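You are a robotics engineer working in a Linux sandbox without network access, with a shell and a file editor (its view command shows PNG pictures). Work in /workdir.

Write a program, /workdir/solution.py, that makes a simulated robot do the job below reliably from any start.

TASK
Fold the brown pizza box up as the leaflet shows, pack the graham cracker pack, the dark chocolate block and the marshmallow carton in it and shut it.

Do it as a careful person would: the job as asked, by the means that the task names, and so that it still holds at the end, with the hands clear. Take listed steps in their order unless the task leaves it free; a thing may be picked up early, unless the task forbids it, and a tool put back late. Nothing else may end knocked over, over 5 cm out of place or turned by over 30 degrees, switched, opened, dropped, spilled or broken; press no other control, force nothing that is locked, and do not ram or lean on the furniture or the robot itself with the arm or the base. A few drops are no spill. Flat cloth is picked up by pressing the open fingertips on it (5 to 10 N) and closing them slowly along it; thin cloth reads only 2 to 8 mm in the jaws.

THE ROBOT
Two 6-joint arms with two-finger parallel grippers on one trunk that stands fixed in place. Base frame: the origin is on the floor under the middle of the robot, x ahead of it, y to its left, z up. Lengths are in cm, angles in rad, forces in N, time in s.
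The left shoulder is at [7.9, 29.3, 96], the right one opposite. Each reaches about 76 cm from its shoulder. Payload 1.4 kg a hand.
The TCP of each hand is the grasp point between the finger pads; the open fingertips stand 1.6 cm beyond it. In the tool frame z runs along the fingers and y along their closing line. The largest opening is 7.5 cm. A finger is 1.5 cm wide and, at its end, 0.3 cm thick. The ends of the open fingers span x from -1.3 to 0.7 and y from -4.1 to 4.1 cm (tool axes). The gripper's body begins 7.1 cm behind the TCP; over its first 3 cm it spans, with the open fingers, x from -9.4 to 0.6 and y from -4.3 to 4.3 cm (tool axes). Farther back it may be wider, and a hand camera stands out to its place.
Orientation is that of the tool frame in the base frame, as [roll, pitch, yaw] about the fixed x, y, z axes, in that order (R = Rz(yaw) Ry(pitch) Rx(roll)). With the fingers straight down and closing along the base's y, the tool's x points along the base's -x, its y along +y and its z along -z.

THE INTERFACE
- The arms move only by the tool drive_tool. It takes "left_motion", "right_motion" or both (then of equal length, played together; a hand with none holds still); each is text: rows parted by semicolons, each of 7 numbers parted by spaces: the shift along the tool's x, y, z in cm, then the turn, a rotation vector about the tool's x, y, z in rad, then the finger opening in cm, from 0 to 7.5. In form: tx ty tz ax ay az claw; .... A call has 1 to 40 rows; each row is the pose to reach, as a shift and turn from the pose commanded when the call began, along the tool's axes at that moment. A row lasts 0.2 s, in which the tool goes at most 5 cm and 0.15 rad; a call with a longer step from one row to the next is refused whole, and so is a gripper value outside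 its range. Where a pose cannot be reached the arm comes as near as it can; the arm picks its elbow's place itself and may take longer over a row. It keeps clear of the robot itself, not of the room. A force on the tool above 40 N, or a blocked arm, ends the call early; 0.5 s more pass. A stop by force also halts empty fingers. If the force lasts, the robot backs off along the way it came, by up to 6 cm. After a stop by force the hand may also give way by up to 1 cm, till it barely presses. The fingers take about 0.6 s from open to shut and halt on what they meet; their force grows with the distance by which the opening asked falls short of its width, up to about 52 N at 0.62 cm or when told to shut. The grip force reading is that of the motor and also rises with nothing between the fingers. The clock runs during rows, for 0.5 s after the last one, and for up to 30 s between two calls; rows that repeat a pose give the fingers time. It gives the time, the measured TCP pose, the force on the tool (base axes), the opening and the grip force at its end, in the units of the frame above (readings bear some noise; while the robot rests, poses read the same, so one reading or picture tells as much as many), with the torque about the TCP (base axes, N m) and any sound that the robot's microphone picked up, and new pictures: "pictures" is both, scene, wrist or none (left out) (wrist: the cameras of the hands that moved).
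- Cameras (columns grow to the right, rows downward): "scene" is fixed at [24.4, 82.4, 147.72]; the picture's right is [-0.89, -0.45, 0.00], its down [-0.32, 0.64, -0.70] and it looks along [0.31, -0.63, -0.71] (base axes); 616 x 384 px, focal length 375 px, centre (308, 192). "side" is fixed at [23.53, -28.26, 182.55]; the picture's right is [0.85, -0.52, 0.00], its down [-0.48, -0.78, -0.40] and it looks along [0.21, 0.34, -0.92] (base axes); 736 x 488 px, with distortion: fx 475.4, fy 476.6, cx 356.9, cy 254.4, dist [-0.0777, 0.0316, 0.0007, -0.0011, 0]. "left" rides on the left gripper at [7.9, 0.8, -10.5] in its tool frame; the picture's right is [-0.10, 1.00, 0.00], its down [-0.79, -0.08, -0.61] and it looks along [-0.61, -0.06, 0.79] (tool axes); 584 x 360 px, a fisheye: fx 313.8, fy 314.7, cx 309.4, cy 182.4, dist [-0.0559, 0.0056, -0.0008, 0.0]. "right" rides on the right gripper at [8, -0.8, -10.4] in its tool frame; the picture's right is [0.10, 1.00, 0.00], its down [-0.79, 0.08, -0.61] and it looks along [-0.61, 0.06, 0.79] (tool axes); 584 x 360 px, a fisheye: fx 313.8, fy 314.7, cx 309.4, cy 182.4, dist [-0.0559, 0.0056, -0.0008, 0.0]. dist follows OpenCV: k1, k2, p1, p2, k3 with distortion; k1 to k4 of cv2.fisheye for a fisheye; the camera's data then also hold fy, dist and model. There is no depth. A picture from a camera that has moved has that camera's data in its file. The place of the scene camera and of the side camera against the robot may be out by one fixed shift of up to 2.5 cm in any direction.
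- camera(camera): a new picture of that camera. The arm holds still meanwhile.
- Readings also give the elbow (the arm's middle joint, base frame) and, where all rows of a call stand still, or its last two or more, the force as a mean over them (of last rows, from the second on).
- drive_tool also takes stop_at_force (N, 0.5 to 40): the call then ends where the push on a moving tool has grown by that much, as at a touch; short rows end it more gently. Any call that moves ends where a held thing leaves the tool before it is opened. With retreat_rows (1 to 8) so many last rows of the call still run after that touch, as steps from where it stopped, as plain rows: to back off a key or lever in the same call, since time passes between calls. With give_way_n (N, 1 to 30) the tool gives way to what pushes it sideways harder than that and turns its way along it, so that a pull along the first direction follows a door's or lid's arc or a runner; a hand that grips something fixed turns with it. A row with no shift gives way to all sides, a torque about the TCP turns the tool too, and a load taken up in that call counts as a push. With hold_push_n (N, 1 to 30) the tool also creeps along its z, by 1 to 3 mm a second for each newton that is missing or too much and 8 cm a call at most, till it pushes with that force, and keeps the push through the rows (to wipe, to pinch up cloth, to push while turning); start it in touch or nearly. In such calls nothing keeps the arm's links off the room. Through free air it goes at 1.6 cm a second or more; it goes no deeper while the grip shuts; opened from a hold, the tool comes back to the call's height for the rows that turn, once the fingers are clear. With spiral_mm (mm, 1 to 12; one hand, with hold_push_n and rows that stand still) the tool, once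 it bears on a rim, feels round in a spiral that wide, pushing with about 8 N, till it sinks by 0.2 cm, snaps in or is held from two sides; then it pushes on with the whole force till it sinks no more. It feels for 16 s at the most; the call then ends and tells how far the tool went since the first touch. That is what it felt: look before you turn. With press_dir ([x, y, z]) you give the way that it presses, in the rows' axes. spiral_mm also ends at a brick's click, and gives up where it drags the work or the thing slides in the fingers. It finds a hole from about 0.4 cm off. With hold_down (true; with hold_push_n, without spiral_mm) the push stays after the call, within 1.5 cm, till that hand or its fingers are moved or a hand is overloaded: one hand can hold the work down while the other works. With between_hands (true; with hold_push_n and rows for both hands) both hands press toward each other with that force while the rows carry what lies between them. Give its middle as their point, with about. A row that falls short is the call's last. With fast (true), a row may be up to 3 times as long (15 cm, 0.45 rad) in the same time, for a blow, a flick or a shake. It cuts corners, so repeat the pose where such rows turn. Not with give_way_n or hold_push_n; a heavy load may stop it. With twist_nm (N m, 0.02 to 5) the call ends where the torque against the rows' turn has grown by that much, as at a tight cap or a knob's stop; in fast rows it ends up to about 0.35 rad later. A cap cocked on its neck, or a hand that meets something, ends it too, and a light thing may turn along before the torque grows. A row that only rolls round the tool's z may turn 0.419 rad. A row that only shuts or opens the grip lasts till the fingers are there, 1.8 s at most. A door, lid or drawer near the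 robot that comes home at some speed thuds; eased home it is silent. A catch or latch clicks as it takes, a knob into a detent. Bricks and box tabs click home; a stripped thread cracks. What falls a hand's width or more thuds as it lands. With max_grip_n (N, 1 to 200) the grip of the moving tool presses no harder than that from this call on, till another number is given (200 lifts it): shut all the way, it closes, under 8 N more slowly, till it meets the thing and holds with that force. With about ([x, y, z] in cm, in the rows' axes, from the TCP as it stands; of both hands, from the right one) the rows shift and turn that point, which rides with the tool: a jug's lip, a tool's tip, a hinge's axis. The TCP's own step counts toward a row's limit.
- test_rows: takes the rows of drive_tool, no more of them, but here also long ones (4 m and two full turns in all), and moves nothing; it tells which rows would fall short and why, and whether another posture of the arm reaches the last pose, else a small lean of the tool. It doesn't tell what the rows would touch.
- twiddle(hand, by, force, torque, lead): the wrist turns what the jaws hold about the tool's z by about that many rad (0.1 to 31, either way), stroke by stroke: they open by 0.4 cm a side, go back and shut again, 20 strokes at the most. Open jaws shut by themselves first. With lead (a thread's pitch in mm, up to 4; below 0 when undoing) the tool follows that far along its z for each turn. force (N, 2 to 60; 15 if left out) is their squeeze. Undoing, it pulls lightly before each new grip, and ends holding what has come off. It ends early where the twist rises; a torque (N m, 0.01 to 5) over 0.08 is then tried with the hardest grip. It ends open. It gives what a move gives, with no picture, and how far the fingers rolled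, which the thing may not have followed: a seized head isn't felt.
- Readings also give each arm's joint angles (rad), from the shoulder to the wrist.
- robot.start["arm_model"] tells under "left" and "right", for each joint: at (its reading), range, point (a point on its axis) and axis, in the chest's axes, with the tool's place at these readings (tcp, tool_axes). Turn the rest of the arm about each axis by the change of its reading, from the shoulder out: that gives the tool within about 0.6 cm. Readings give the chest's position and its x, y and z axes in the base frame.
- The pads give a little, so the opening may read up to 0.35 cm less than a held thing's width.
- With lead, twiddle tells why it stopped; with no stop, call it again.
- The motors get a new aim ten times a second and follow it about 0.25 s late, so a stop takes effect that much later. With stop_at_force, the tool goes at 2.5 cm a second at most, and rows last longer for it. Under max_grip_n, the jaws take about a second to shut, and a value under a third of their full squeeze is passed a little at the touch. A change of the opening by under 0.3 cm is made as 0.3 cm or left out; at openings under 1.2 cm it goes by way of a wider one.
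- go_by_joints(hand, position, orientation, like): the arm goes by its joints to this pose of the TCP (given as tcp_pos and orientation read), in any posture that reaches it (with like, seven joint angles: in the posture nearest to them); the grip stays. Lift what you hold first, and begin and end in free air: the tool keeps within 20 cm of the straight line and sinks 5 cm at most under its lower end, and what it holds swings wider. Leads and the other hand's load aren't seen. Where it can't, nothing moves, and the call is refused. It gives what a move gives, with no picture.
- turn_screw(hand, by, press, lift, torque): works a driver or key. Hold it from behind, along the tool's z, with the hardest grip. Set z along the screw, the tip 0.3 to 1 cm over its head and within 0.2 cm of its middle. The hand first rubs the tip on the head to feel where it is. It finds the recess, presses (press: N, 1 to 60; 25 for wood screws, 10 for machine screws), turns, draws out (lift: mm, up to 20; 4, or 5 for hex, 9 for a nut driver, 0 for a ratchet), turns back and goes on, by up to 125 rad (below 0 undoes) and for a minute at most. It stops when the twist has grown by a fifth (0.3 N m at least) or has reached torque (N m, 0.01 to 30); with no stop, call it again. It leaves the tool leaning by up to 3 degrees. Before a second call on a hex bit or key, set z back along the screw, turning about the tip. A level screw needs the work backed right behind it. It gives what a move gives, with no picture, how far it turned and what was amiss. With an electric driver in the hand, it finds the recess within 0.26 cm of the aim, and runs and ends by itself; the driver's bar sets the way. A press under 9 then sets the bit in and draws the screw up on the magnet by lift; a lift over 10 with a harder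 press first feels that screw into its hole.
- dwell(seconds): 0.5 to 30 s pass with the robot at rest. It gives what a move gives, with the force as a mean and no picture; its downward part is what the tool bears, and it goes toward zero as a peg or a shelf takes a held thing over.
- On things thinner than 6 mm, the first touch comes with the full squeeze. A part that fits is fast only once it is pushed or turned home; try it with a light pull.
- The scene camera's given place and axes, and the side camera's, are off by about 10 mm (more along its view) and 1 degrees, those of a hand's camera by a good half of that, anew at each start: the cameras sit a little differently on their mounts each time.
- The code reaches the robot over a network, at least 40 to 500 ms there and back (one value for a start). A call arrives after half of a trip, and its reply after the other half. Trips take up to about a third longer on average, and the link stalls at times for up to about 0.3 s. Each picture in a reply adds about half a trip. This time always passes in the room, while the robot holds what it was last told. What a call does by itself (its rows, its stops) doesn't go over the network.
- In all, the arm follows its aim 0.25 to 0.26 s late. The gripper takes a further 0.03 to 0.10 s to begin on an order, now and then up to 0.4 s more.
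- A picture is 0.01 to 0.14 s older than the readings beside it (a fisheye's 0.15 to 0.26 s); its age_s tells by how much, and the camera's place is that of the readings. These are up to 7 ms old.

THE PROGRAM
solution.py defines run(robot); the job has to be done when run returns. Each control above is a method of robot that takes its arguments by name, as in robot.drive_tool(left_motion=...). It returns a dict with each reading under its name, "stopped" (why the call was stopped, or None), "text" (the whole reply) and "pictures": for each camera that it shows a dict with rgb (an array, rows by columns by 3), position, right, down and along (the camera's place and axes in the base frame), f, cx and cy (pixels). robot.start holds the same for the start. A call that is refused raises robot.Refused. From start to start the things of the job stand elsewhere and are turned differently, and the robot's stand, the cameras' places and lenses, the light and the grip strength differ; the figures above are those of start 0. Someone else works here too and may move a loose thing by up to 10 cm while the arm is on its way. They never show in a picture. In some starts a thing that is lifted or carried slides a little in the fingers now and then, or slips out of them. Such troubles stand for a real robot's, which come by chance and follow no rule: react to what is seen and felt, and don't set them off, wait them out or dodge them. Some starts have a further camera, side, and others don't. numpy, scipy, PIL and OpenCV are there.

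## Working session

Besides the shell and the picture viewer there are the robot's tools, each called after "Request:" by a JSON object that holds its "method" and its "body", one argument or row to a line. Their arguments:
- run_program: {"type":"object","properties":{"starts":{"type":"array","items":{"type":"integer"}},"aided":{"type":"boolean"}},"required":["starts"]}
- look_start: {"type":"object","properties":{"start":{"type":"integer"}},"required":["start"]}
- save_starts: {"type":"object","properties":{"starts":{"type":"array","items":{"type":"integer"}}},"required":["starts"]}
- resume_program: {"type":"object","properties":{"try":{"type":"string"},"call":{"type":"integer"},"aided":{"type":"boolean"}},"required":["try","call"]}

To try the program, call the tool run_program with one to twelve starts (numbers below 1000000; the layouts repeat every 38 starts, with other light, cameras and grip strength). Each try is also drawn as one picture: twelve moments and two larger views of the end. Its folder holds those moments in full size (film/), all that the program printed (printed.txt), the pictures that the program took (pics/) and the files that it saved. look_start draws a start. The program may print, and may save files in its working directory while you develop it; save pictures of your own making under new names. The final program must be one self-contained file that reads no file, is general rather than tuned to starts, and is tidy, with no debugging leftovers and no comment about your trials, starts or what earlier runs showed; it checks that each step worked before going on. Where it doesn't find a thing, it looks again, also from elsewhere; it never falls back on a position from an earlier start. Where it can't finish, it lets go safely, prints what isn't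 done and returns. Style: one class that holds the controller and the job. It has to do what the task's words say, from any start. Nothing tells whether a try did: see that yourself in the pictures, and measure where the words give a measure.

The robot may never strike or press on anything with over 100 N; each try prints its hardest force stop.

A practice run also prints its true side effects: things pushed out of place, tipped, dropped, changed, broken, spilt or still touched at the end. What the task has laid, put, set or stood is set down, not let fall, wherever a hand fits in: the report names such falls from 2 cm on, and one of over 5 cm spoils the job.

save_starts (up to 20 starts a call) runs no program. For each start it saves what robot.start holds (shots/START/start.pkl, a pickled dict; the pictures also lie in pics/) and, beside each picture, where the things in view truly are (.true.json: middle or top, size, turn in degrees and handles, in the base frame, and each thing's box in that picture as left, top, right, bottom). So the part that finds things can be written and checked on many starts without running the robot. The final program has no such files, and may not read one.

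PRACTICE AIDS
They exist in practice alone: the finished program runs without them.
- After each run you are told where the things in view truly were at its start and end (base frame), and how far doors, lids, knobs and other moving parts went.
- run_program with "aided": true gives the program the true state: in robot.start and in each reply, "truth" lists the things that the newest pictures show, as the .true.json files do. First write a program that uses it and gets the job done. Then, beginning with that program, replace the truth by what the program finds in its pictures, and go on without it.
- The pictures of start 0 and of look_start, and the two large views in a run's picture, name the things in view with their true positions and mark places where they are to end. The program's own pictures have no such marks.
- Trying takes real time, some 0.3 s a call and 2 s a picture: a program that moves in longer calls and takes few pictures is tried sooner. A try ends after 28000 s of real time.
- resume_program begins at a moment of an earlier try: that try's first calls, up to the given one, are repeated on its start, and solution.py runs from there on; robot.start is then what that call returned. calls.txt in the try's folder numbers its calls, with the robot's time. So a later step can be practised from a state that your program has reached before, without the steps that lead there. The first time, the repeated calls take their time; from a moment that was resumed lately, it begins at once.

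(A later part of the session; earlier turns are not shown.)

```bash
cd /workdir; cat src/c_rig*
```

```text
class BoxJob:
    """Moves the arms, keeps track of the box and the things round it, and does the job."""

    def __init__(self, robot):
        self.robot = robot
        self.readings = dict(robot.start)
        self.chance = np.random.default_rng(0)
        self.state = np.zeros(sum(map(len, SLOTS.values())))
        self.spread = np.diag(np.concatenate([*UNKNOWNS.values()]) ** 2.)
        self.state[SLOTS['table']] = CHEST[2] - 22
        self.top = rectangle(80, 17, 110)[::-1, ::-1]
        self.cameras = {camera: self.develop(camera, picture) for camera, picture in robot.start['pictures'].items() if camera not in HANDS}
        self.fixed, self.mounts = list(self.cameras), {}
        for hand in HANDS:
            (p, R), (position, axes) = self.read_pose(hand), pose_of(robot.start['pictures'][hand])
            self.mounts[hand] = (position - p) @ R, R.T @ axes
        self.parked = {}
        self.found, self.packed, self.locked, self.finished = set(), set(), set(), set()
        self.aim, self.busy, self.tried, self.heard = {}, set(), [], ''
        self.gap = {hand: min(7.5, self.readings[hand + '_finger_gap']) for hand in HANDS}

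    # ------------------------------------------------------------ frames and readings

    @property
    def box(self):
        return self.value('box')

    @property
    def table(self):
        return self.value('table')[0]

    @property
    def folds(self):
        return {name: self.state[SLOTS[name][0]] for name in PANELS}

    @property
    def things(self):
        """Blocks round the leaflet and the snacks that have been found."""
        halves = {name: SNACKS[name][0] if name in SNACKS else LEAFLET_HALF for name in self.found}
        return {name: (np.r_[self.value(name)[:2], self.table + half[2] + CARD * (name in self.packed)], turn(2, self.value(name)[2]), half) for name, half in halves.items()}

    def call(self, control, **arguments):
        try:
            reply = getattr(self.robot, control)(**arguments)
        except self.robot.Refused as refusal:
            raise RuntimeError(f'{control} was refused: {refusal}')
        self.readings.update(reply)
        self.heard += ' '.join(line for line in reply['text'].splitlines() if line.startswith('heard'))
        return reply

    def joints(self, hand):
        return np.delete(self.readings[hand + '_joint angles'], 2)

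    def bent(self, hand, q):
        """The joints' readings, with what the gears give under the load behind the motors."""
        return q - FLEX * (inverse(hand, *self.aim[hand]) - q) if hand in self.aim else q

    def read_pose(self, hand):
        R = Rotation.from_euler('xyz', self.readings[hand + '_orientation']).as_matrix()
        return np.array(self.readings[hand + '_tcp_pos']), R

    def box_frame(self):
        return np.r_[self.box[:2], self.table], turn(2, self.box[2])

    def off_table(self, points):
        """A cost, without end, for pressing at points of the box's frame that the table does not bear."""
        origin, Rb = self.box_frame()
        return np.where(outside(self.top, origin + points @ Rb.T) > -1, np.inf, 0)

    def mounting(self, hand):
        """R and t from the frame in which an arm is read to the room."""
        errors = self.value(hand)
        R = rotation(errors[9:12])
        return R, CHEST - R @ CHEST + errors[6:9]

    def tip(self, hand, at=TIP):
        """Where a point of the hand truly is, and the hand's axes, in the box's frame."""
        p, R = chain(hand, self.bent(hand, self.joints(hand)) + self.value(hand)[:6])[:2]
        (Rm, tm), (origin, Rb) = self.mounting(hand), self.box_frame()
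        return (Rm @ (p + R @ at) + tm - origin) @ Rb, Rb.T @ Rm @ R

    def joints_for(self, hand, tips, R, at=TIP):
        """The readings with which a point of the hand is at these places of the box's frame."""
        (Rm, tm), (origin, Rb) = self.mounting(hand), self.box_frame()
        p = ((tips - apply(R, at)) @ Rb.T + origin - tm) @ Rm
        return inverse(hand, p, Rm.T @ Rb @ R) - self.value(hand)[:6]

    def yielding(self, hand, q, force, at=TIP):
        """How far the soft joints give way while a point of the hand pushes with a force."""
        p, R, origins, axes = chain(hand, q)
        levers = np.cross(axes, (p + apply(R, at))[..., None, :] - origins) / 100
        return apply(levers, apply(self.box_frame()[1], force)) * (1 + FLEX) / STIFF

    @staticmethod
    def bearable(hand, q, lead):
        """The share of a lead of the command over the joints that does not count as a blocked arm."""
        return np.minimum(1, MOST_LAG / (length(chain(hand, q + lead)[0] - chain(hand, q)[0]) + 1e-6))

    def leading(self, hand, q, lead):
        return q + lead * self.bearable(hand, q, lead)[..., None]

    # ------------------------------------------------------------ planning

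    def balls(self, hand, q, gap):
        Rm, tm = self.mounting(hand)
        return (arm_balls(hand, q + self.value(hand)[:6], gap) @ Rm.T + tm).astype(np.float32)

    def panel_blocks(self, folds):
        origin, Rb = self.box_frame()
        blocks = {}
        for name, (R, t) in panel_frames(folds).items():
            low, high = PANELS[name][3].min(0), PANELS[name][3].max(0)
            middle = R @ np.r_[(low + high) / 2, 0] + t
            if middle[2] > .6:
                blocks[name] = origin + Rb @ middle, Rb @ R, np.r_[high - low, CARD] / 2
        return blocks

    def room(self, balls, folds=None, touching=(), yielding=()):
        """Free space around an arm, less what it should keep; the fingers may touch the table and what is named."""
        above = balls[..., 2] - RADII - self.table - .5
        least = np.minimum(above[..., ~IS_FINGER].min(-1), 2 * above[..., IS_ROOT].min(-1))
        least = np.minimum(least, clear_of_trunk(balls))
        for name, block in {**self.things, **self.panel_blocks(folds or self.folds)}.items():
            free = distance_to_block(balls, block) - RADII - np.where(IS_FINGER, -.5, .5) + 3.5 * (name in yielding)
            least = np.minimum(least, (free[..., ~IS_FINGER] if name in touching else free).min(-1))
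        return least

    @staticmethod
    def apart(a, b):
        """Free space between the balls of two arms, less what they should keep."""
        squares = (a * a).sum(-1)[..., :, None] + (b * b).sum(-1)[..., None, :] - 2 * a @ np.swapaxes(b, -1, -2)
        keep = (RADII + np.where(IS_FINGER, .4, 1)).astype(np.float32)
        return (np.sqrt(np.maximum(squares, 0)) - (keep[:, None] + keep)).min((-1, -2))

    def postures(self, hand, tips, R, gap, cost=0., states=(None,), touching=(), force=(0, 0, 0), at=TIP, best=250, stepwise=False, yielding=()):
        """Ranks unlike ways to hold the hand (first axis) on a path (second axis); gives their numbers, costs and balls.

        The hand keeps clear of the box in all the states, or stepwise in the one for each place of the path.
        """
        q = self.joints_for(hand, np.asarray(tips, float), R if R.ndim == 4 else R[:, None], at)
        lead = self.yielding(hand, q, force, at)
        share = self.bearable(hand, q, lead)
        aim = q + lead * share[..., None]
        margin = np.minimum(slack(q), slack(aim)).min(1)
        cost = cost + sum(2.5 * (length(q[:, 0] - old) < .3) for which, old in self.tried if which == hand)
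        cost = cost + 25 * (1 - share.min(1)) ** 2 + 4 * np.maximum(0, 1 - margin / .2) ** 2 + np.where(margin < .03, np.inf, 0)
        kept = np.argsort(cost)[:1200]
        kept = kept[cost[kept] < HOPELESS]
        if not len(kept):
            return kept, cost[kept], np.zeros((0, q.shape[1], len(RADII), 3))
        balls = self.balls(hand, q[kept], gap)
        free = np.min([self.room(balls[:, k:k + 1] if stepwise else balls, folds, touching, yielding).min(1) for k, folds in enumerate(states)], 0)
        if np.any(force):
            free = np.minimum(free, clear_of_trunk(arm_balls(hand, aim[kept], gap)).min(1))
        cost = cost[kept] + self.tightness(free, 2)
        order = np.argsort(cost)
        kinds = (balls[order][:, [0, -1]][:, :, LANDMARKS] // 3).reshape(len(order), -1)
        order = order[np.sort(np.unique(kinds, axis=0, return_index=True)[1])][:best]
        return kept[order], cost[order], balls[order]

    @staticmethod
    def tightness(free, ample):
        return 4 * np.maximum(0, 1 - free / ample) ** 2 + np.where(free < 0, COLLIDING, 0)

    def best_pair(self, first, second):
        """The cheapest two postures in which each arm goes its path clear of the other, that stands at its path's end."""
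        best, (numbers, costs, others) = (HOPELESS, None, None), second
        for number, cost, balls in zip(*first):
            totals, free = cost + costs, np.full(len(costs), 3.)
            for mine, theirs in [(k, -1) for k in range(len(balls))[::-1]] + [(-1, k) for k in range(others.shape[1] - 1)]:
                left = totals + self.tightness(free, 3) < best[0]
                free[left] = np.minimum(free[left], self.apart(balls[mine], others[left, theirs]))
            totals += self.tightness(free, 3)
            if totals.min(initial=np.inf) < best[0]:
                best = totals.min(), number, numbers[totals.argmin()]
        return best

    @staticmethod
    def cheapest(options):
        return min(options, key=lambda option: option[0], default=(np.inf,))

    def route(self, hand, goal, gap):
        """Joint angles that lead through free air to the goal, or None."""
        start, other = self.joints(hand), OTHER[hand]
        still = self.balls(other, self.joints(other), self.gap[other])

        def free(q):
            balls = self.balls(hand, q, gap)
            return np.minimum(np.minimum(self.room(balls), self.apart(balls, still)), balls[..., 0, 2] - self.table - 1)

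        def line(a, b):
            return np.linspace(a, b, 2 + int(np.abs(b - a).max() / .06))[1:]

        def passes(path):
            near = np.minimum(ends[0] + 4 * length(path - start), ends[1] + 4 * length(path - goal))
            return (free(path) > np.minimum(2, near) - .3).all()

        ends = free(np.array([start, goal]))
        if ends[1] < -.5:
            return None
        if passes(line(start, goal)):
            return line(start, goal)
        for spread in (.15, .3, .6):
            vias = start + self.chance.random((300, 1)) * (goal - start) + self.chance.normal(0, spread, (300, 6))
            vias = vias[(slack(vias) > .05) & (free(vias) > 3)]
            for via in vias[np.argsort(length(vias - start) + length(vias - goal))][:60]:
                path = np.r_[line(start, via), line(via, goal)]
                if passes(path):
                    return path
        return None

    # ------------------------------------------------------------ moving

    def take_bearing(self, hand):
        """Makes the pose that the arm is commanded to known, by commanding one."""
        p, R = self.read_pose(hand)
        self.call('go_by_joints', hand=hand, position=[float(v) for v in p + .5 * Z], like=self.readings[hand + '_joint angles'],
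                  orientation=self.readings[hand + '_orientation'])
        self.aim[hand] = p + .5 * Z, R

    def drive(self, hand, q, gaps, speed, **options):
        """Commands the poses of these joint angles, one after the other, at about `speed` cm a row."""
        (p0, R0), gap0, rows = self.aim.get(hand) or self.read_pose(hand), self.gap[hand] or self.readings[hand + '_finger_gap'], []
        for p, R, gap in zip(*chain(hand, q)[:2], np.broadcast_to(gaps, len(q))):
            swing = rotvec(R0.T @ R)
            count = int(max(length(p - p0) / speed, length(swing) / min(.14, speed / 15), min(4, abs(gap - gap0) / speed / 1.5))) + 1
            rows += [(p0 + t * (p - p0), R0 @ rotation(t * swing), gap and gap0 + t * (gap - gap0)) for t in np.arange(1, count + 1) / count]
            p0, R0, gap0 = p, R, gap
        for first in range(0, len(rows), 40):
            part = rows[first:first + 40]
            known = hand in self.aim
            p0, R0 = self.aim.pop(hand, None) or self.read_pose(hand)
            text = '; '.join(' '.join(f'{v:.4f}' for v in (*(p - p0) @ R0, *rotvec(R0.T @ R), gap)) for p, R, gap in part)
            reply = self.call('drive_tool', **{hand + '_motion': text}, **options)
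            self.gap[hand] = part[-1][2]
            if reply['stopped'] or 'out of reach' in reply['text']:
                raise RuntimeError(f'the {hand} arm stopped: {reply["stopped"] or "out of reach"}')
            if known:
                self.aim[hand] = part[-1][:2]

    def move(self, hand, tips, R, gap, force=(0, 0, 0), at=TIP, speed=3., **options):
        """Takes a point of the hand through places of the box's frame, pushing there with a force."""
        q = self.joints_for(hand, np.atleast_2d(np.array(tips, float)), R, at)
        if slack(q).min() < -.05:
            raise RuntimeError(f'the {hand} arm cannot reach')
        self.drive(hand, np.clip(self.leading(hand, q, self.yielding(hand, q, force, at)), LOW, HIGH), gap, speed, **options)

    def shove(self, hand, tips, R, gap, at, forces, frames, limits, speed=.8):
        """Pushes through places one at a time, learning from each miss what more force it takes, in turning frames."""
        learnt = np.zeros(3)
        for tip, axes, force, frame, limit in zip(tips, np.broadcast_to(R, (len(tips), 3, 3)), forces, frames, np.array(limits)):
            for _ in range(3):
                learnt = np.clip(learnt, -limit, limit)
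                self.move(hand, tip, axes, gap, force + frame @ learnt, at, speed)
                give = self.yielding(hand, self.joints(hand), np.eye(3), at)
                miss = tip - self.tip(hand, at)[0]
                learnt = learnt + .8 * np.linalg.solve(100 / (1 + FLEX) * (give * STIFF) @ give.T, miss) @ frame
                if miss @ frame[:, 2] < 1.2:
                    break
        return force + frame @ np.clip(learnt, -limit, limit)

    def travel(self, hand, goal, gap):
        """Goes through free air, empty-handed, to these joint angles; the other arm makes way if it has to."""
        if hand not in self.aim:
            self.take_bearing(hand)
        path = self.route(hand, goal, max(gap, self.gap[hand]))
        if path is None and OTHER[hand] not in self.busy:
            self.busy.add(hand)
            self.park(OTHER[hand])
            self.busy.discard(hand)
            path = self.route(hand, goal, max(gap, self.gap[hand]))
        if path is None:
            raise RuntimeError(f'no free way for the {hand} arm')
        self.drive(hand, np.r_[path[(len(path) - 1) % 2::2], [goal]], gap, 4.8, max_grip_n=200)

    def choose_parking(self):
        """For each arm, the resting posture that hides the least of the table from the fixed cameras."""
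        swing, shoulder = grid((-.5, -.8, -1.1, -1.4), (-.1, -.45, -.8))
        q = np.c_[swing, shoulder, 1.7 - .5 * shoulder, np.tile([1.3, 1.57, -.45], (len(swing), 1))]
        spots = np.transpose(grid(range(24, 66, 4), range(-36, 52, 4), self.table))
        for hand in HANDS:
            balls = self.balls(hand, q, 7.5)
            cost = 9 * (self.room(balls) < 1) - .03 * (swing + shoulder)
            for camera in self.fixed:
                eye = self.cameras[camera]['pose'][0]
                cost += (length(np.cross(balls[:, :, None] - eye, unit(spots - eye))) < RADII[:, None]).any(1).mean(1)
            self.parked[hand] = q[cost.argmin()]

    def park(self, *hands):
        for hand in hands:
            if length(self.joints(hand) - self.parked[hand]) > .2:
                self.travel(hand, self.parked[hand], self.gap[hand])

    def hover(self, hand, tip, R, gap, at=TIP, thing='box'):
        """Goes to a place over the work, and checks from there that it still lies where it did."""
        self.travel(hand, self.joints_for(hand, np.array(tip, float), R, at), gap)
        self.assume(thing, doubt=(.3, .3, .012) if thing == 'box' else (.8, .8, .1))
        if self.fit(self.picture(hand), thing) < 0:
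            raise RuntimeError(f'the {thing} is not where it was')
        self.tried.append((hand, self.joints(hand)))

    def withdraw(self, hand, height=9):
        """Lifts a hand off the work, slantwise if the other arm is in the way."""
        (tip, R), other = self.tip(hand), OTHER[hand]
        ways = np.c_[(*grid((0, -3, 3, -6, 6), (0, -3, 3, -6, 6)), np.full(25, max(height - tip[2], 2)))]
        q = self.joints_for(hand, tip + Z + np.multiply.outer([.3, .6, 1], ways - Z), R)
        balls = self.balls(hand, q, self.gap[hand])
        free = np.minimum(self.apart(balls, self.balls(other, self.joints(other), self.gap[other])), self.room(balls) + 1)
        way = ways[(np.minimum(np.minimum(free, 20 * slack(q)), 2).min(0) - .05 * length(ways)).argmax()]
        self.move(hand, [tip + .8 * Z, tip + way], R, self.gap[hand])
        self.busy.discard(hand)

    def release(self):
        """Sets down and lets go of whatever the hands hold, and lifts them clear."""
        self.call('dwell', seconds=.5)
        for hand in sorted(HANDS, key=lambda hand: hand in self.busy):
            (tip, R), width = self.tip(hand), self.readings[hand + '_finger_gap']
            if tip[2] > 26 or length(self.joints(hand) - self.parked[hand]) < .2:
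                continue
            if not self.gap[hand] and width > 3:
                with suppress(RuntimeError):
                    self.move(hand, np.r_[tip[:2], .8], R, 0, speed=1, stop_at_force=10)
            with suppress(RuntimeError):
                self.drive(hand, self.joints(hand)[None], min(7.5, width + 2.5), .5)
            with suppress(RuntimeError):
                self.withdraw(hand, tip[2] + 8)
        self.busy.clear()
```

```bash
cd /workdir; cat src/d_see*
```

```text
    # ------------------------------------------------------------ seeing

    def value(self, name):
        return self.state[SLOTS[name]]

    def assume(self, name, value=None, doubt=0.):
        """Sets an unknown, or keeps its value, and forgets how well it was known."""
        slots = SLOTS[name]
        if value is not None:
            self.state[slots] = value
        self.spread[slots], self.spread[:, slots] = 0, 0
        self.spread[slots, slots] = np.square(doubt)

    def estimates(self):
        return self.state.copy(), self.spread.copy()

    def plates(self, thing):
        """R and t of each plate of a thing, in the room."""
        x, y, yaw = self.value(thing)
        if thing == 'box':
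            R, t = map(np.array, zip(*panel_frames(self.folds).values()))
        elif thing == 'leaflet':
            R, t = turn(0, LEAFLET_SLOPE)[None], -LEAFLET_HALF[1] * Y[None]
        else:
            R, t = np.eye(3)[None], (PLATES[thing][1] + CARD * (thing in self.packed)) * Z[None]
        return turn(2, yaw) @ R, t @ turn(2, yaw).T + (x, y, self.table)

    def picture(self, camera):
        self.cameras[camera] = self.develop(camera, self.call('camera', camera=camera)['pictures'][camera])
        return self.cameras[camera]

    def overview(self):
        """New pictures of the fixed cameras, with the arms out of their way."""
        self.park(*HANDS)
        return [self.picture(camera) for camera in self.fixed]

    def develop(self, camera, picture):
        picture = {**picture, **colour_maps(picture['rgb']), 'name': camera, 'pose': pose_of(picture)}
        if camera in HANDS:
            (offset, mount), (position, axes) = self.mounts[camera], picture['pose']
            picture['joints'] = self.bent(camera, inverse(camera, position - axes @ mount.T @ offset, axes @ mount.T))
        border = np.linspace(self.top, np.roll(self.top, -1, 0), 20, axis=1).reshape(-1, 2)
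        border = self.project(picture, np.c_[border, np.full(len(border), self.table)]).astype(np.int32)
        picture['box'] *= cv2.fillPoly(np.uint8(picture['table']), [border], 1)
        return picture

    def camera_pose(self, picture):
        name, errors, shake = picture['name'], self.value(picture['name']), self.value('shake')
        if name in HANDS:
            (p, R, *_), (Rm, tm), (offset, mount) = chain(name, picture['joints'] + errors[:6]), self.mounting(name), self.mounts[name]
            position, axes = Rm @ (p + R @ (offset + errors[12:15])) + tm, Rm @ R @ rotation(errors[15:]) @ mount
        else:
            position, axes = picture['pose'][0] + errors[:3], picture['pose'][1] @ rotation(errors[3:])
        return position + shake[:3], axes @ rotation(shake[3:])

    def project(self, picture, points):
        position, axes = self.camera_pose(picture)
        return pixels(picture, (points - position) @ axes)

    def over_table(self, picture, points):
        """Which points a camera sees against the table's top."""
        eye = self.camera_pose(picture)[0]
        return outside(self.top, eye + (points - eye) * (self.table - eye[2]) / np.minimum(points[:, 2:] - eye[2], -.1)) < -1

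    def silhouette(self, picture, thing):
        """Points of a thing's outline in a picture: their plates' numbers, places on these, in the room, and the way out."""
        (outlines, half), (plate, local, out), (R, t) = PLATES[thing], RIMS[thing], self.plates(thing)
        eye, out, normal = self.camera_pose(picture)[0], apply(R[plate], out), R[plate, :, 2]
        rays = apply(R[plate], local) + t[plate] - eye
        side = np.sign((rays * normal).sum(1) * (rays * out).sum(1))[:, None]
        local, rays = local - side * half * Z, rays - side * half * normal
        away = unit(np.cross(np.cross(normal, out), rays))
        away *= np.sign((away * (out - side * normal)).sum(1))[:, None]
        free = sample(np.ones(picture['table'].shape, bool), self.project(picture, eye + rays))
        for outline, Rp, tp in zip(outlines, R, t):
            start, way = (eye - tp) @ Rp, (rays + .55 * away) @ Rp
            for face in (-half, half):
                free &= outside(outline, start + (face - start[2]) / (way[:, 2:] + 1e-9) * way) > .05
        return plate[free], local[free], eye + rays[free], away[free]

    def slopes(self, function, slots):
        """The derivatives of a function of the estimates."""
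        first, columns = function(), []
        for slot in slots:
            self.state[slot] += 1e-4
            columns.append((function() - first) / 1e-4)
            self.state[slot] -= 1e-4
        return np.stack(columns, -1)

    def correct(self, before, slots, slopes, misses, noise, scale):
        """A robust Kalman step from the earlier estimates, with misses measured at the present ones."""
        (state, spread), known = before, np.isfinite(misses)
        slopes, left = slopes[known], misses[known]
        misses = left + slopes @ (self.state - state)[slots]
        for loosening in (9, 3, 1, 1):
            weighted = slopes.T / (noise ** 2 * (1 + (left / scale / loosening) ** 2))
            gain = spread[:, slots] @ np.linalg.inv(np.eye(len(slots)) + weighted @ slopes @ spread[np.ix_(slots, slots)])
            step = gain @ weighted @ misses
            left = misses - slopes @ step[slots]
        spread = spread - gain @ weighted @ slopes @ spread[slots]
        self.state, self.spread = state + step, (spread + spread.T) / 2

    def fit(self, picture, thing, shake=1):
        """Brings the estimates in line with a thing's outline; gives the number of points that agree, below zero if it is not there."""
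        self.assume('shake', 0, np.multiply(UNKNOWNS['shake'], shake if thing == 'box' else 2))
        before = self.estimates()
        slots = np.concatenate([SLOTS[name] for name in ('shake', thing, *((picture['name'], 'table', *PANELS) if thing == 'box' else ()))])
        slots, widest = slots[self.spread[slots, slots] > 0], None
        while widest is None or widest > 3:
            plate, local, points, away = self.silhouette(picture, thing)
            if len(plate) < 6:
                self.state, self.spread = before
                return 0
            uv = self.project(picture, points)
            along = unit(self.project(picture, points + .01 * np.cross(away, unit(points - self.camera_pose(picture)[0]))) - uv)
            normals = along[:, ::-1] * [1, -1]
            normals *= np.sign((normals * (self.project(picture, points + .01 * away) - uv)).sum(1))[:, None]

            def outward():
                R, t = self.plates(thing)
                return (self.project(picture, apply(R[plate], local) + t[plate]) * normals).sum(1)

            slopes = self.slopes(outward, slots)
            widths = np.clip(3 * np.sqrt((slopes @ before[1][np.ix_(slots, slots)] * slopes).sum(1)), 3, 60)
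            widest = max(widths.max(), 6) if widest is None else max(widest / 2, 3)
            misses = find_edges(picture, thing, uv, normals, np.minimum(widths + 2, widest))
            self.correct(before, slots, slopes, misses, max(1, widest / 6) * np.sqrt(1 + len(plate) / 60), max(1, widest / 5))
        inner, outer = (sample(picture[thing], uv + side * (4 + .25 * picture['f'] / length(points - self.camera_pose(picture)[0]))[:, None] * normals) for side in (-1, 1))
        agree, deny = (np.abs(misses) < 2).sum(), ((inner < 0) | (outer > 0) & (thing != 'leaflet')).sum()
        if agree < 6 or deny > .4 * agree:
            self.state, self.spread = before
            return -deny if deny > 8 else 0
        self.assume('shake', 0)
        return agree

    def fit_fingers(self, hand, pictures):
        """The open fingertips, which stay dark while the ground behind them changes, tell how a hand's camera is mounted."""
        image, half = np.quantile([picture['smooth'].max(-1) for picture in pictures], .7, axis=0), 3.9
        slots, (offset, mount) = SLOTS[hand][12:], self.mounts[hand]

        def corners():
            errors = self.value(hand)
            return pixels(pictures[0], (np.array([(.7, -half, 1.6), (.7, half, 1.6)]) - offset - errors[12:15]) @ rotation(errors[15:]) @ mount)

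        misses = np.array([find_fingertip(image, uv) - uv for uv in corners()]).ravel()
        slopes = self.slopes(corners, slots).reshape(4, -1)
        expected = np.sqrt(4 + (slopes @ self.spread[np.ix_(slots, slots)] * slopes).sum(1))
        if (np.abs(misses) < 3 * expected).all():
            self.correct((self.state, self.spread), slots, slopes, misses, 1.5, expected)

    def search(self, thing, pictures, poses, step):
        """Puts a thing at the one of many poses at which its colour best fills its outline, on bare table; gives the score."""
        origin, yaw, scores = np.r_[self.value(thing)[:2], 0], self.value(thing)[2], np.zeros(len(poses))
        (plate, local, out), (R, t) = RIMS[thing], self.plates(thing)
        for picture in pictures:
            if thing == 'box' and max(self.folds.values()) > 5:
                points, away = self.silhouette(picture, thing)[2:]
            else:
                free = np.all([outside(outline, local + out) > .3 for outline in PLATES[thing][0]], 0)
                points, away = (apply(R[plate], local) + t[plate])[free], apply(R[plate], out)[free]
            every, evidence = max(1, len(points) // 30), cv2.blur(picture[thing], (3, 3))
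            for offset, weight in ((-.8 * step, 1), (1.4 * step, -1)):
                marks = (points + offset * away - origin)[::every] @ turn(2, yaw)
                for part in np.array_split(np.arange(len(poses)), len(poses) // 5000 + 1):
                    moved = marks @ np.swapaxes(turn(2, poses[part, 2]), 1, 2) + (poses[part] * [1, 1, 0])[:, None]
                    scores[part] += weight * sample(evidence, self.project(picture, moved)).sum(1) / max(len(marks), 30) / 2
        self.assume(thing, poses[scores.argmax()], (step, step, .1))
        return scores.max()

    def coverage(self, pictures):
        """The area of card in the pictures that the box covers, less that of the table that it would hide."""
        total, (R, t), (plate, local, _) = 0, self.plates('box'), RIMS['box']
        points = apply(R[plate], local) + t[plate]
        for picture in pictures:
            uv, mask = np.rint(8 * self.project(picture, points)).astype(np.int32), np.zeros(picture['table'].shape, np.uint8)
            for outline in np.split(uv, np.flatnonzero(np.diff(plate)) + 1):
                cv2.fillPoly(mask, [outline], 1, shift=3)
            total += cv2.mean(picture['box'], mask)[0] * cv2.countNonZero(mask) * (1.2 * (picture['pose'][0][2] - self.table) / picture['f']) ** 2
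        return total

    def align(self, pictures, names):
        """Climbs to the place, and the angles of these creases, at which the box covers its card best; gives the coverage."""
        slots, best = np.concatenate([SLOTS[name] for name in ('box', *names)]), self.coverage(pictures)
        for size in (2, 1, .4):
            last = -np.inf
            while best > last:
                last = best
                for slot, step in zip(np.repeat(slots, 2), np.outer([1, 1, .05] + [8] * len(names), [size, -size]).ravel()):
                    self.state[slot] += step
                    covered = self.coverage(pictures)
                    if covered > best + size:
                        best = covered
                    else:
                        self.state[slot] -= step
        return best

    def find(self, thing, pictures, near=None):
        """Searches for a thing round its last place, or on the whole table, and fits it; tells if it is there."""
        before, step = self.estimates(), 1 if thing in SNACKS or near else 2
        if near:
            poses = self.value(thing) + np.transpose(grid(*[np.arange(-near, near + .1)] * 2, np.radians(np.arange(-42, 43, 6))))
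        else:
            yaws = np.arange(0, 180, 10) if thing in SNACKS else np.arange(-180, 180, 6)
            spots = np.transpose(grid(np.arange(14, 95, step), np.arange(-60, 60, step)))
            seen = [sample(cv2.dilate(picture[thing], np.ones((5, 5))), self.project(picture, np.c_[spots, np.full(len(spots), self.table + 1)])) > 0 for picture in pictures]
            spots = spots[np.any(seen, 0)]
            poses = np.c_[np.repeat(spots, len(yaws), 0), np.tile(np.radians(yaws), len(spots))]
        if len(poses) and self.search(thing, pictures, poses, step) > .5 and self.confirm(thing, pictures):
            return True
        self.state, self.spread = before
        return False

    def confirm(self, thing, pictures):
        """Fits a thing in each picture; tells if enough of its outline agrees."""
        counts = np.array([self.fit(picture, thing) for picture in pictures])
        return counts.clip(0).sum() > max(12, -2 * counts.clip(None, 0).sum())

    def find_table(self, pictures):
        """The outline of the table's top: round the largest stretch of its colour."""
        xs, ys = np.arange(17., 110), np.arange(-70., 80)
        cells = np.transpose(grid(xs, ys, self.table))
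        bare = np.any([sample(picture['table'], self.project(picture, cells)) for picture in pictures], 0)
        bare = cv2.morphologyEx(bare.reshape(len(xs), -1).astype(np.uint8), cv2.MORPH_OPEN, np.ones((3, 3)))
        _, labels, stats, _ = cv2.connectedComponentsWithStats(bare)
        if stats[1:, 4].max(initial=0) < 500:
            raise RuntimeError('the table is not to be seen')
        corners = cells[np.isin(labels, np.flatnonzero(stats[1:, 4] > stats[1:, 4].max() / 6) + 1).ravel(), :2]
        self.top = corners[ConvexHull(corners).vertices]

    def viewpoints(self, hand, target, distances=(26, 42), count=500):
        """Free postures in which a hand's camera sees a point of the room just over the fingers."""
        lean, toward, camera, distance = self.chance.uniform((0, 0, 0, distances[0]), (50, 360, 360, distances[1]), (count, 4)).T
        R, (offset, mount) = leaning(lean, toward, camera), self.mounts[hand]
        p = target - apply(R, offset + distance[:, None] * (mount[:, 2] - .25 * mount[:, 1]))
        q = inverse(hand, p, R) - self.value(hand)[:6]
        q = q[(slack(q) > .2) & (p[:, 2] > self.table + 11) & ((p[:, 0] < 48) | ('leaflet' in self.found))]
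        return q[self.room(self.balls(hand, q, 7.5)) > 3.5]

    def view_from(self, hand, ranked):
        """Takes a picture from the first of these postures that the arm gets to; gives a list with it, or an empty one."""
        self.park(OTHER[hand])
        for q in ranked[:4]:
            with suppress(RuntimeError):
                self.travel(hand, q, self.gap[hand])
                return [self.picture(hand)]
        return []

    def lookouts(self, hand, names):
        """Postures from which a hand's camera tells most about the box's place and these creases, the best first."""
        (R, t), moved = self.plates('box'), []
        for slot, step in [*zip(SLOTS['box'], (.3, .3, .02)), *((SLOTS[name], 5) for name in names)]:
            self.state[slot] += step
            moved.append(self.plates('box'))
            self.state[slot] -= step
        middles = [R[k] @ np.r_[PANELS[name][3].mean(0), 0] + t[k] for k, name in enumerate(PANELS) if name in ('base', 'back wall', *names)]

        def worth(q):
            picture = {**self.cameras[hand], 'joints': q}
            plate, local, points, away = self.silhouette(picture, 'box')
            u, v = (self.project(picture, points) - (picture['cx'], picture['cy'])).T
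            scale = (self.over_table(picture, points) & (v < .8 * np.abs(u) - 50)) / length(points - self.camera_pose(picture)[0])
            return sum(np.log(1e-4 + np.square(((apply(Rm[plate], local) + tm[plate] - points) * away).sum(1) * scale).sum()) for Rm, tm in moved)

        return sorted(self.viewpoints(hand, np.mean(middles, 0))[:50], key=lambda q: .3 * length(q - self.joints(hand)) - worth(q))

    def seek(self, thing, pictures):
        """Finds a thing in these pictures, or else by looking over the table with the hands' cameras."""
        self.found.discard(thing)
        spots = [(x, y, self.table) for y in (-20, 10, 40, -45) for x in (55, 35)]
        while not (self.value(thing).any() and self.find(thing, pictures, 12) or self.find(thing, pictures)):
            if not spots:
                raise RuntimeError(f'the {thing} is not to be found')
            spot = spots.pop(0)
            hand = HANDS[spot[1] < 0]
            pictures = self.view_from(hand, self.viewpoints(hand, spot, (36, 48)))
        self.found |= {thing} - {'box'}

    def tour(self, hand):
        """Pictures of the flat blank from unlike postures of an arm."""
        pictures, seen, (origin, Rb) = [], [self.joints(hand)], self.box_frame()
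        self.gap[hand] = 7.5
        for along in (4, 14, -6, 20, 0, -12, 12, 4):
            postures = self.viewpoints(hand, origin + along * Rb[:, 1], (26, 36) if pictures else (38, 44))
            novelty = length((postures[:, None] - seen) * [2, 2, 2, 2, 2, .7]).min(1) * bool(pictures)
            pictures += self.view_from(hand, postures[np.argsort(.3 * length(postures - seen[-1]) - novelty)])
            seen.append(self.joints(hand))
        return pictures

    def calibrate(self, hand, pictures):
        """Learns how an arm and its camera differ from their readings, first roughly; tells if the pictures agree."""
        before = self.estimates()
        for shake in (8, 3, 1):
            rough, (self.state, self.spread) = self.value(hand), (before[0].copy(), before[1].copy())
            self.assume(hand, rough, ARM_ERRORS)
            self.fit_fingers(hand, pictures)
            agreeing = [self.fit(picture, 'box', shake) > 20 for picture in pictures]
        return np.mean(agreeing) > .7

    def survey(self):
        """Finds the table and all that lies on it, and calibrates the arms and cameras on the blank."""
        self.choose_parking()
        self.find_table(self.cameras.values())
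        pictures = self.overview()
        self.seek('box', pictures)
        with suppress(RuntimeError):
            self.seek('leaflet', pictures)
        for hand in HANDS:
            if not self.calibrate(hand, self.tour(hand)):
                self.assume(hand, 0, ARM_ERRORS)
                self.seek('box', self.overview())
                if not self.calibrate(hand, self.tour(hand)):
                    raise RuntimeError(f'the {hand} camera does not agree with the others')
        pictures = self.overview()
        self.find_table(pictures)
        for thing in ['box', *self.found, *SNACKS]:
            self.seek(thing, pictures)

    def measure(self, pictures, guesses):
        """Fits the box, with some creases near the one of the guesses that the pictures bear out best; tells if it is there."""
        place, results = self.box, []
        for guess in guesses:
            self.assume('box', place, (.5, .5, .03))
            for name in set(PANELS) - self.locked:
                self.assume(name, guess.get(name), 7 if name in guess else 2 * (self.folds[name] != 0))
            results.append((self.align(pictures, guess) - 4 * len(results), self.estimates()))
        self.state, self.spread = max(results, key=lambda result: result[0])[1]
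        return self.confirm('box', pictures)

    def observe(self, guesses=({},)):
        """Finds the box again, from all sides, and measures the creases that have been worked on; checks on the snacks too."""
        for name, angle in guesses[0].items():
            self.assume(name, angle)
        guesses = [{name: guess[name] for name in guess if name not in self.locked} for guess in guesses]
        before, pictures = self.estimates(), self.overview()
        overview = list(pictures)
        for attempt in range(3):
            if not self.measure(pictures, guesses) and attempt:
                self.seek('box', pictures)
            place = self.box
            for hand in HANDS:
                pictures += self.view_from(hand, self.lookouts(hand, guesses[0]))
            self.state, self.spread = before[0].copy(), before[1].copy()
            self.assume('box', place)
            if self.measure(pictures, guesses):
                break
            pictures = self.overview()
            guesses = [{**{name: angle for name, angle in self.folds.items() if angle > 5 and name not in self.locked}, **guess} for guess in guesses]
        else:
            raise RuntimeError('the box does not look as it should')
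        for name in [name for name in SNACKS if name in self.found - self.packed]:
            self.assume(name, doubt=(.5, .5, .05))
            if sum(self.fit(picture, name) for picture in overview) < 0:
                self.seek(name, overview)
```

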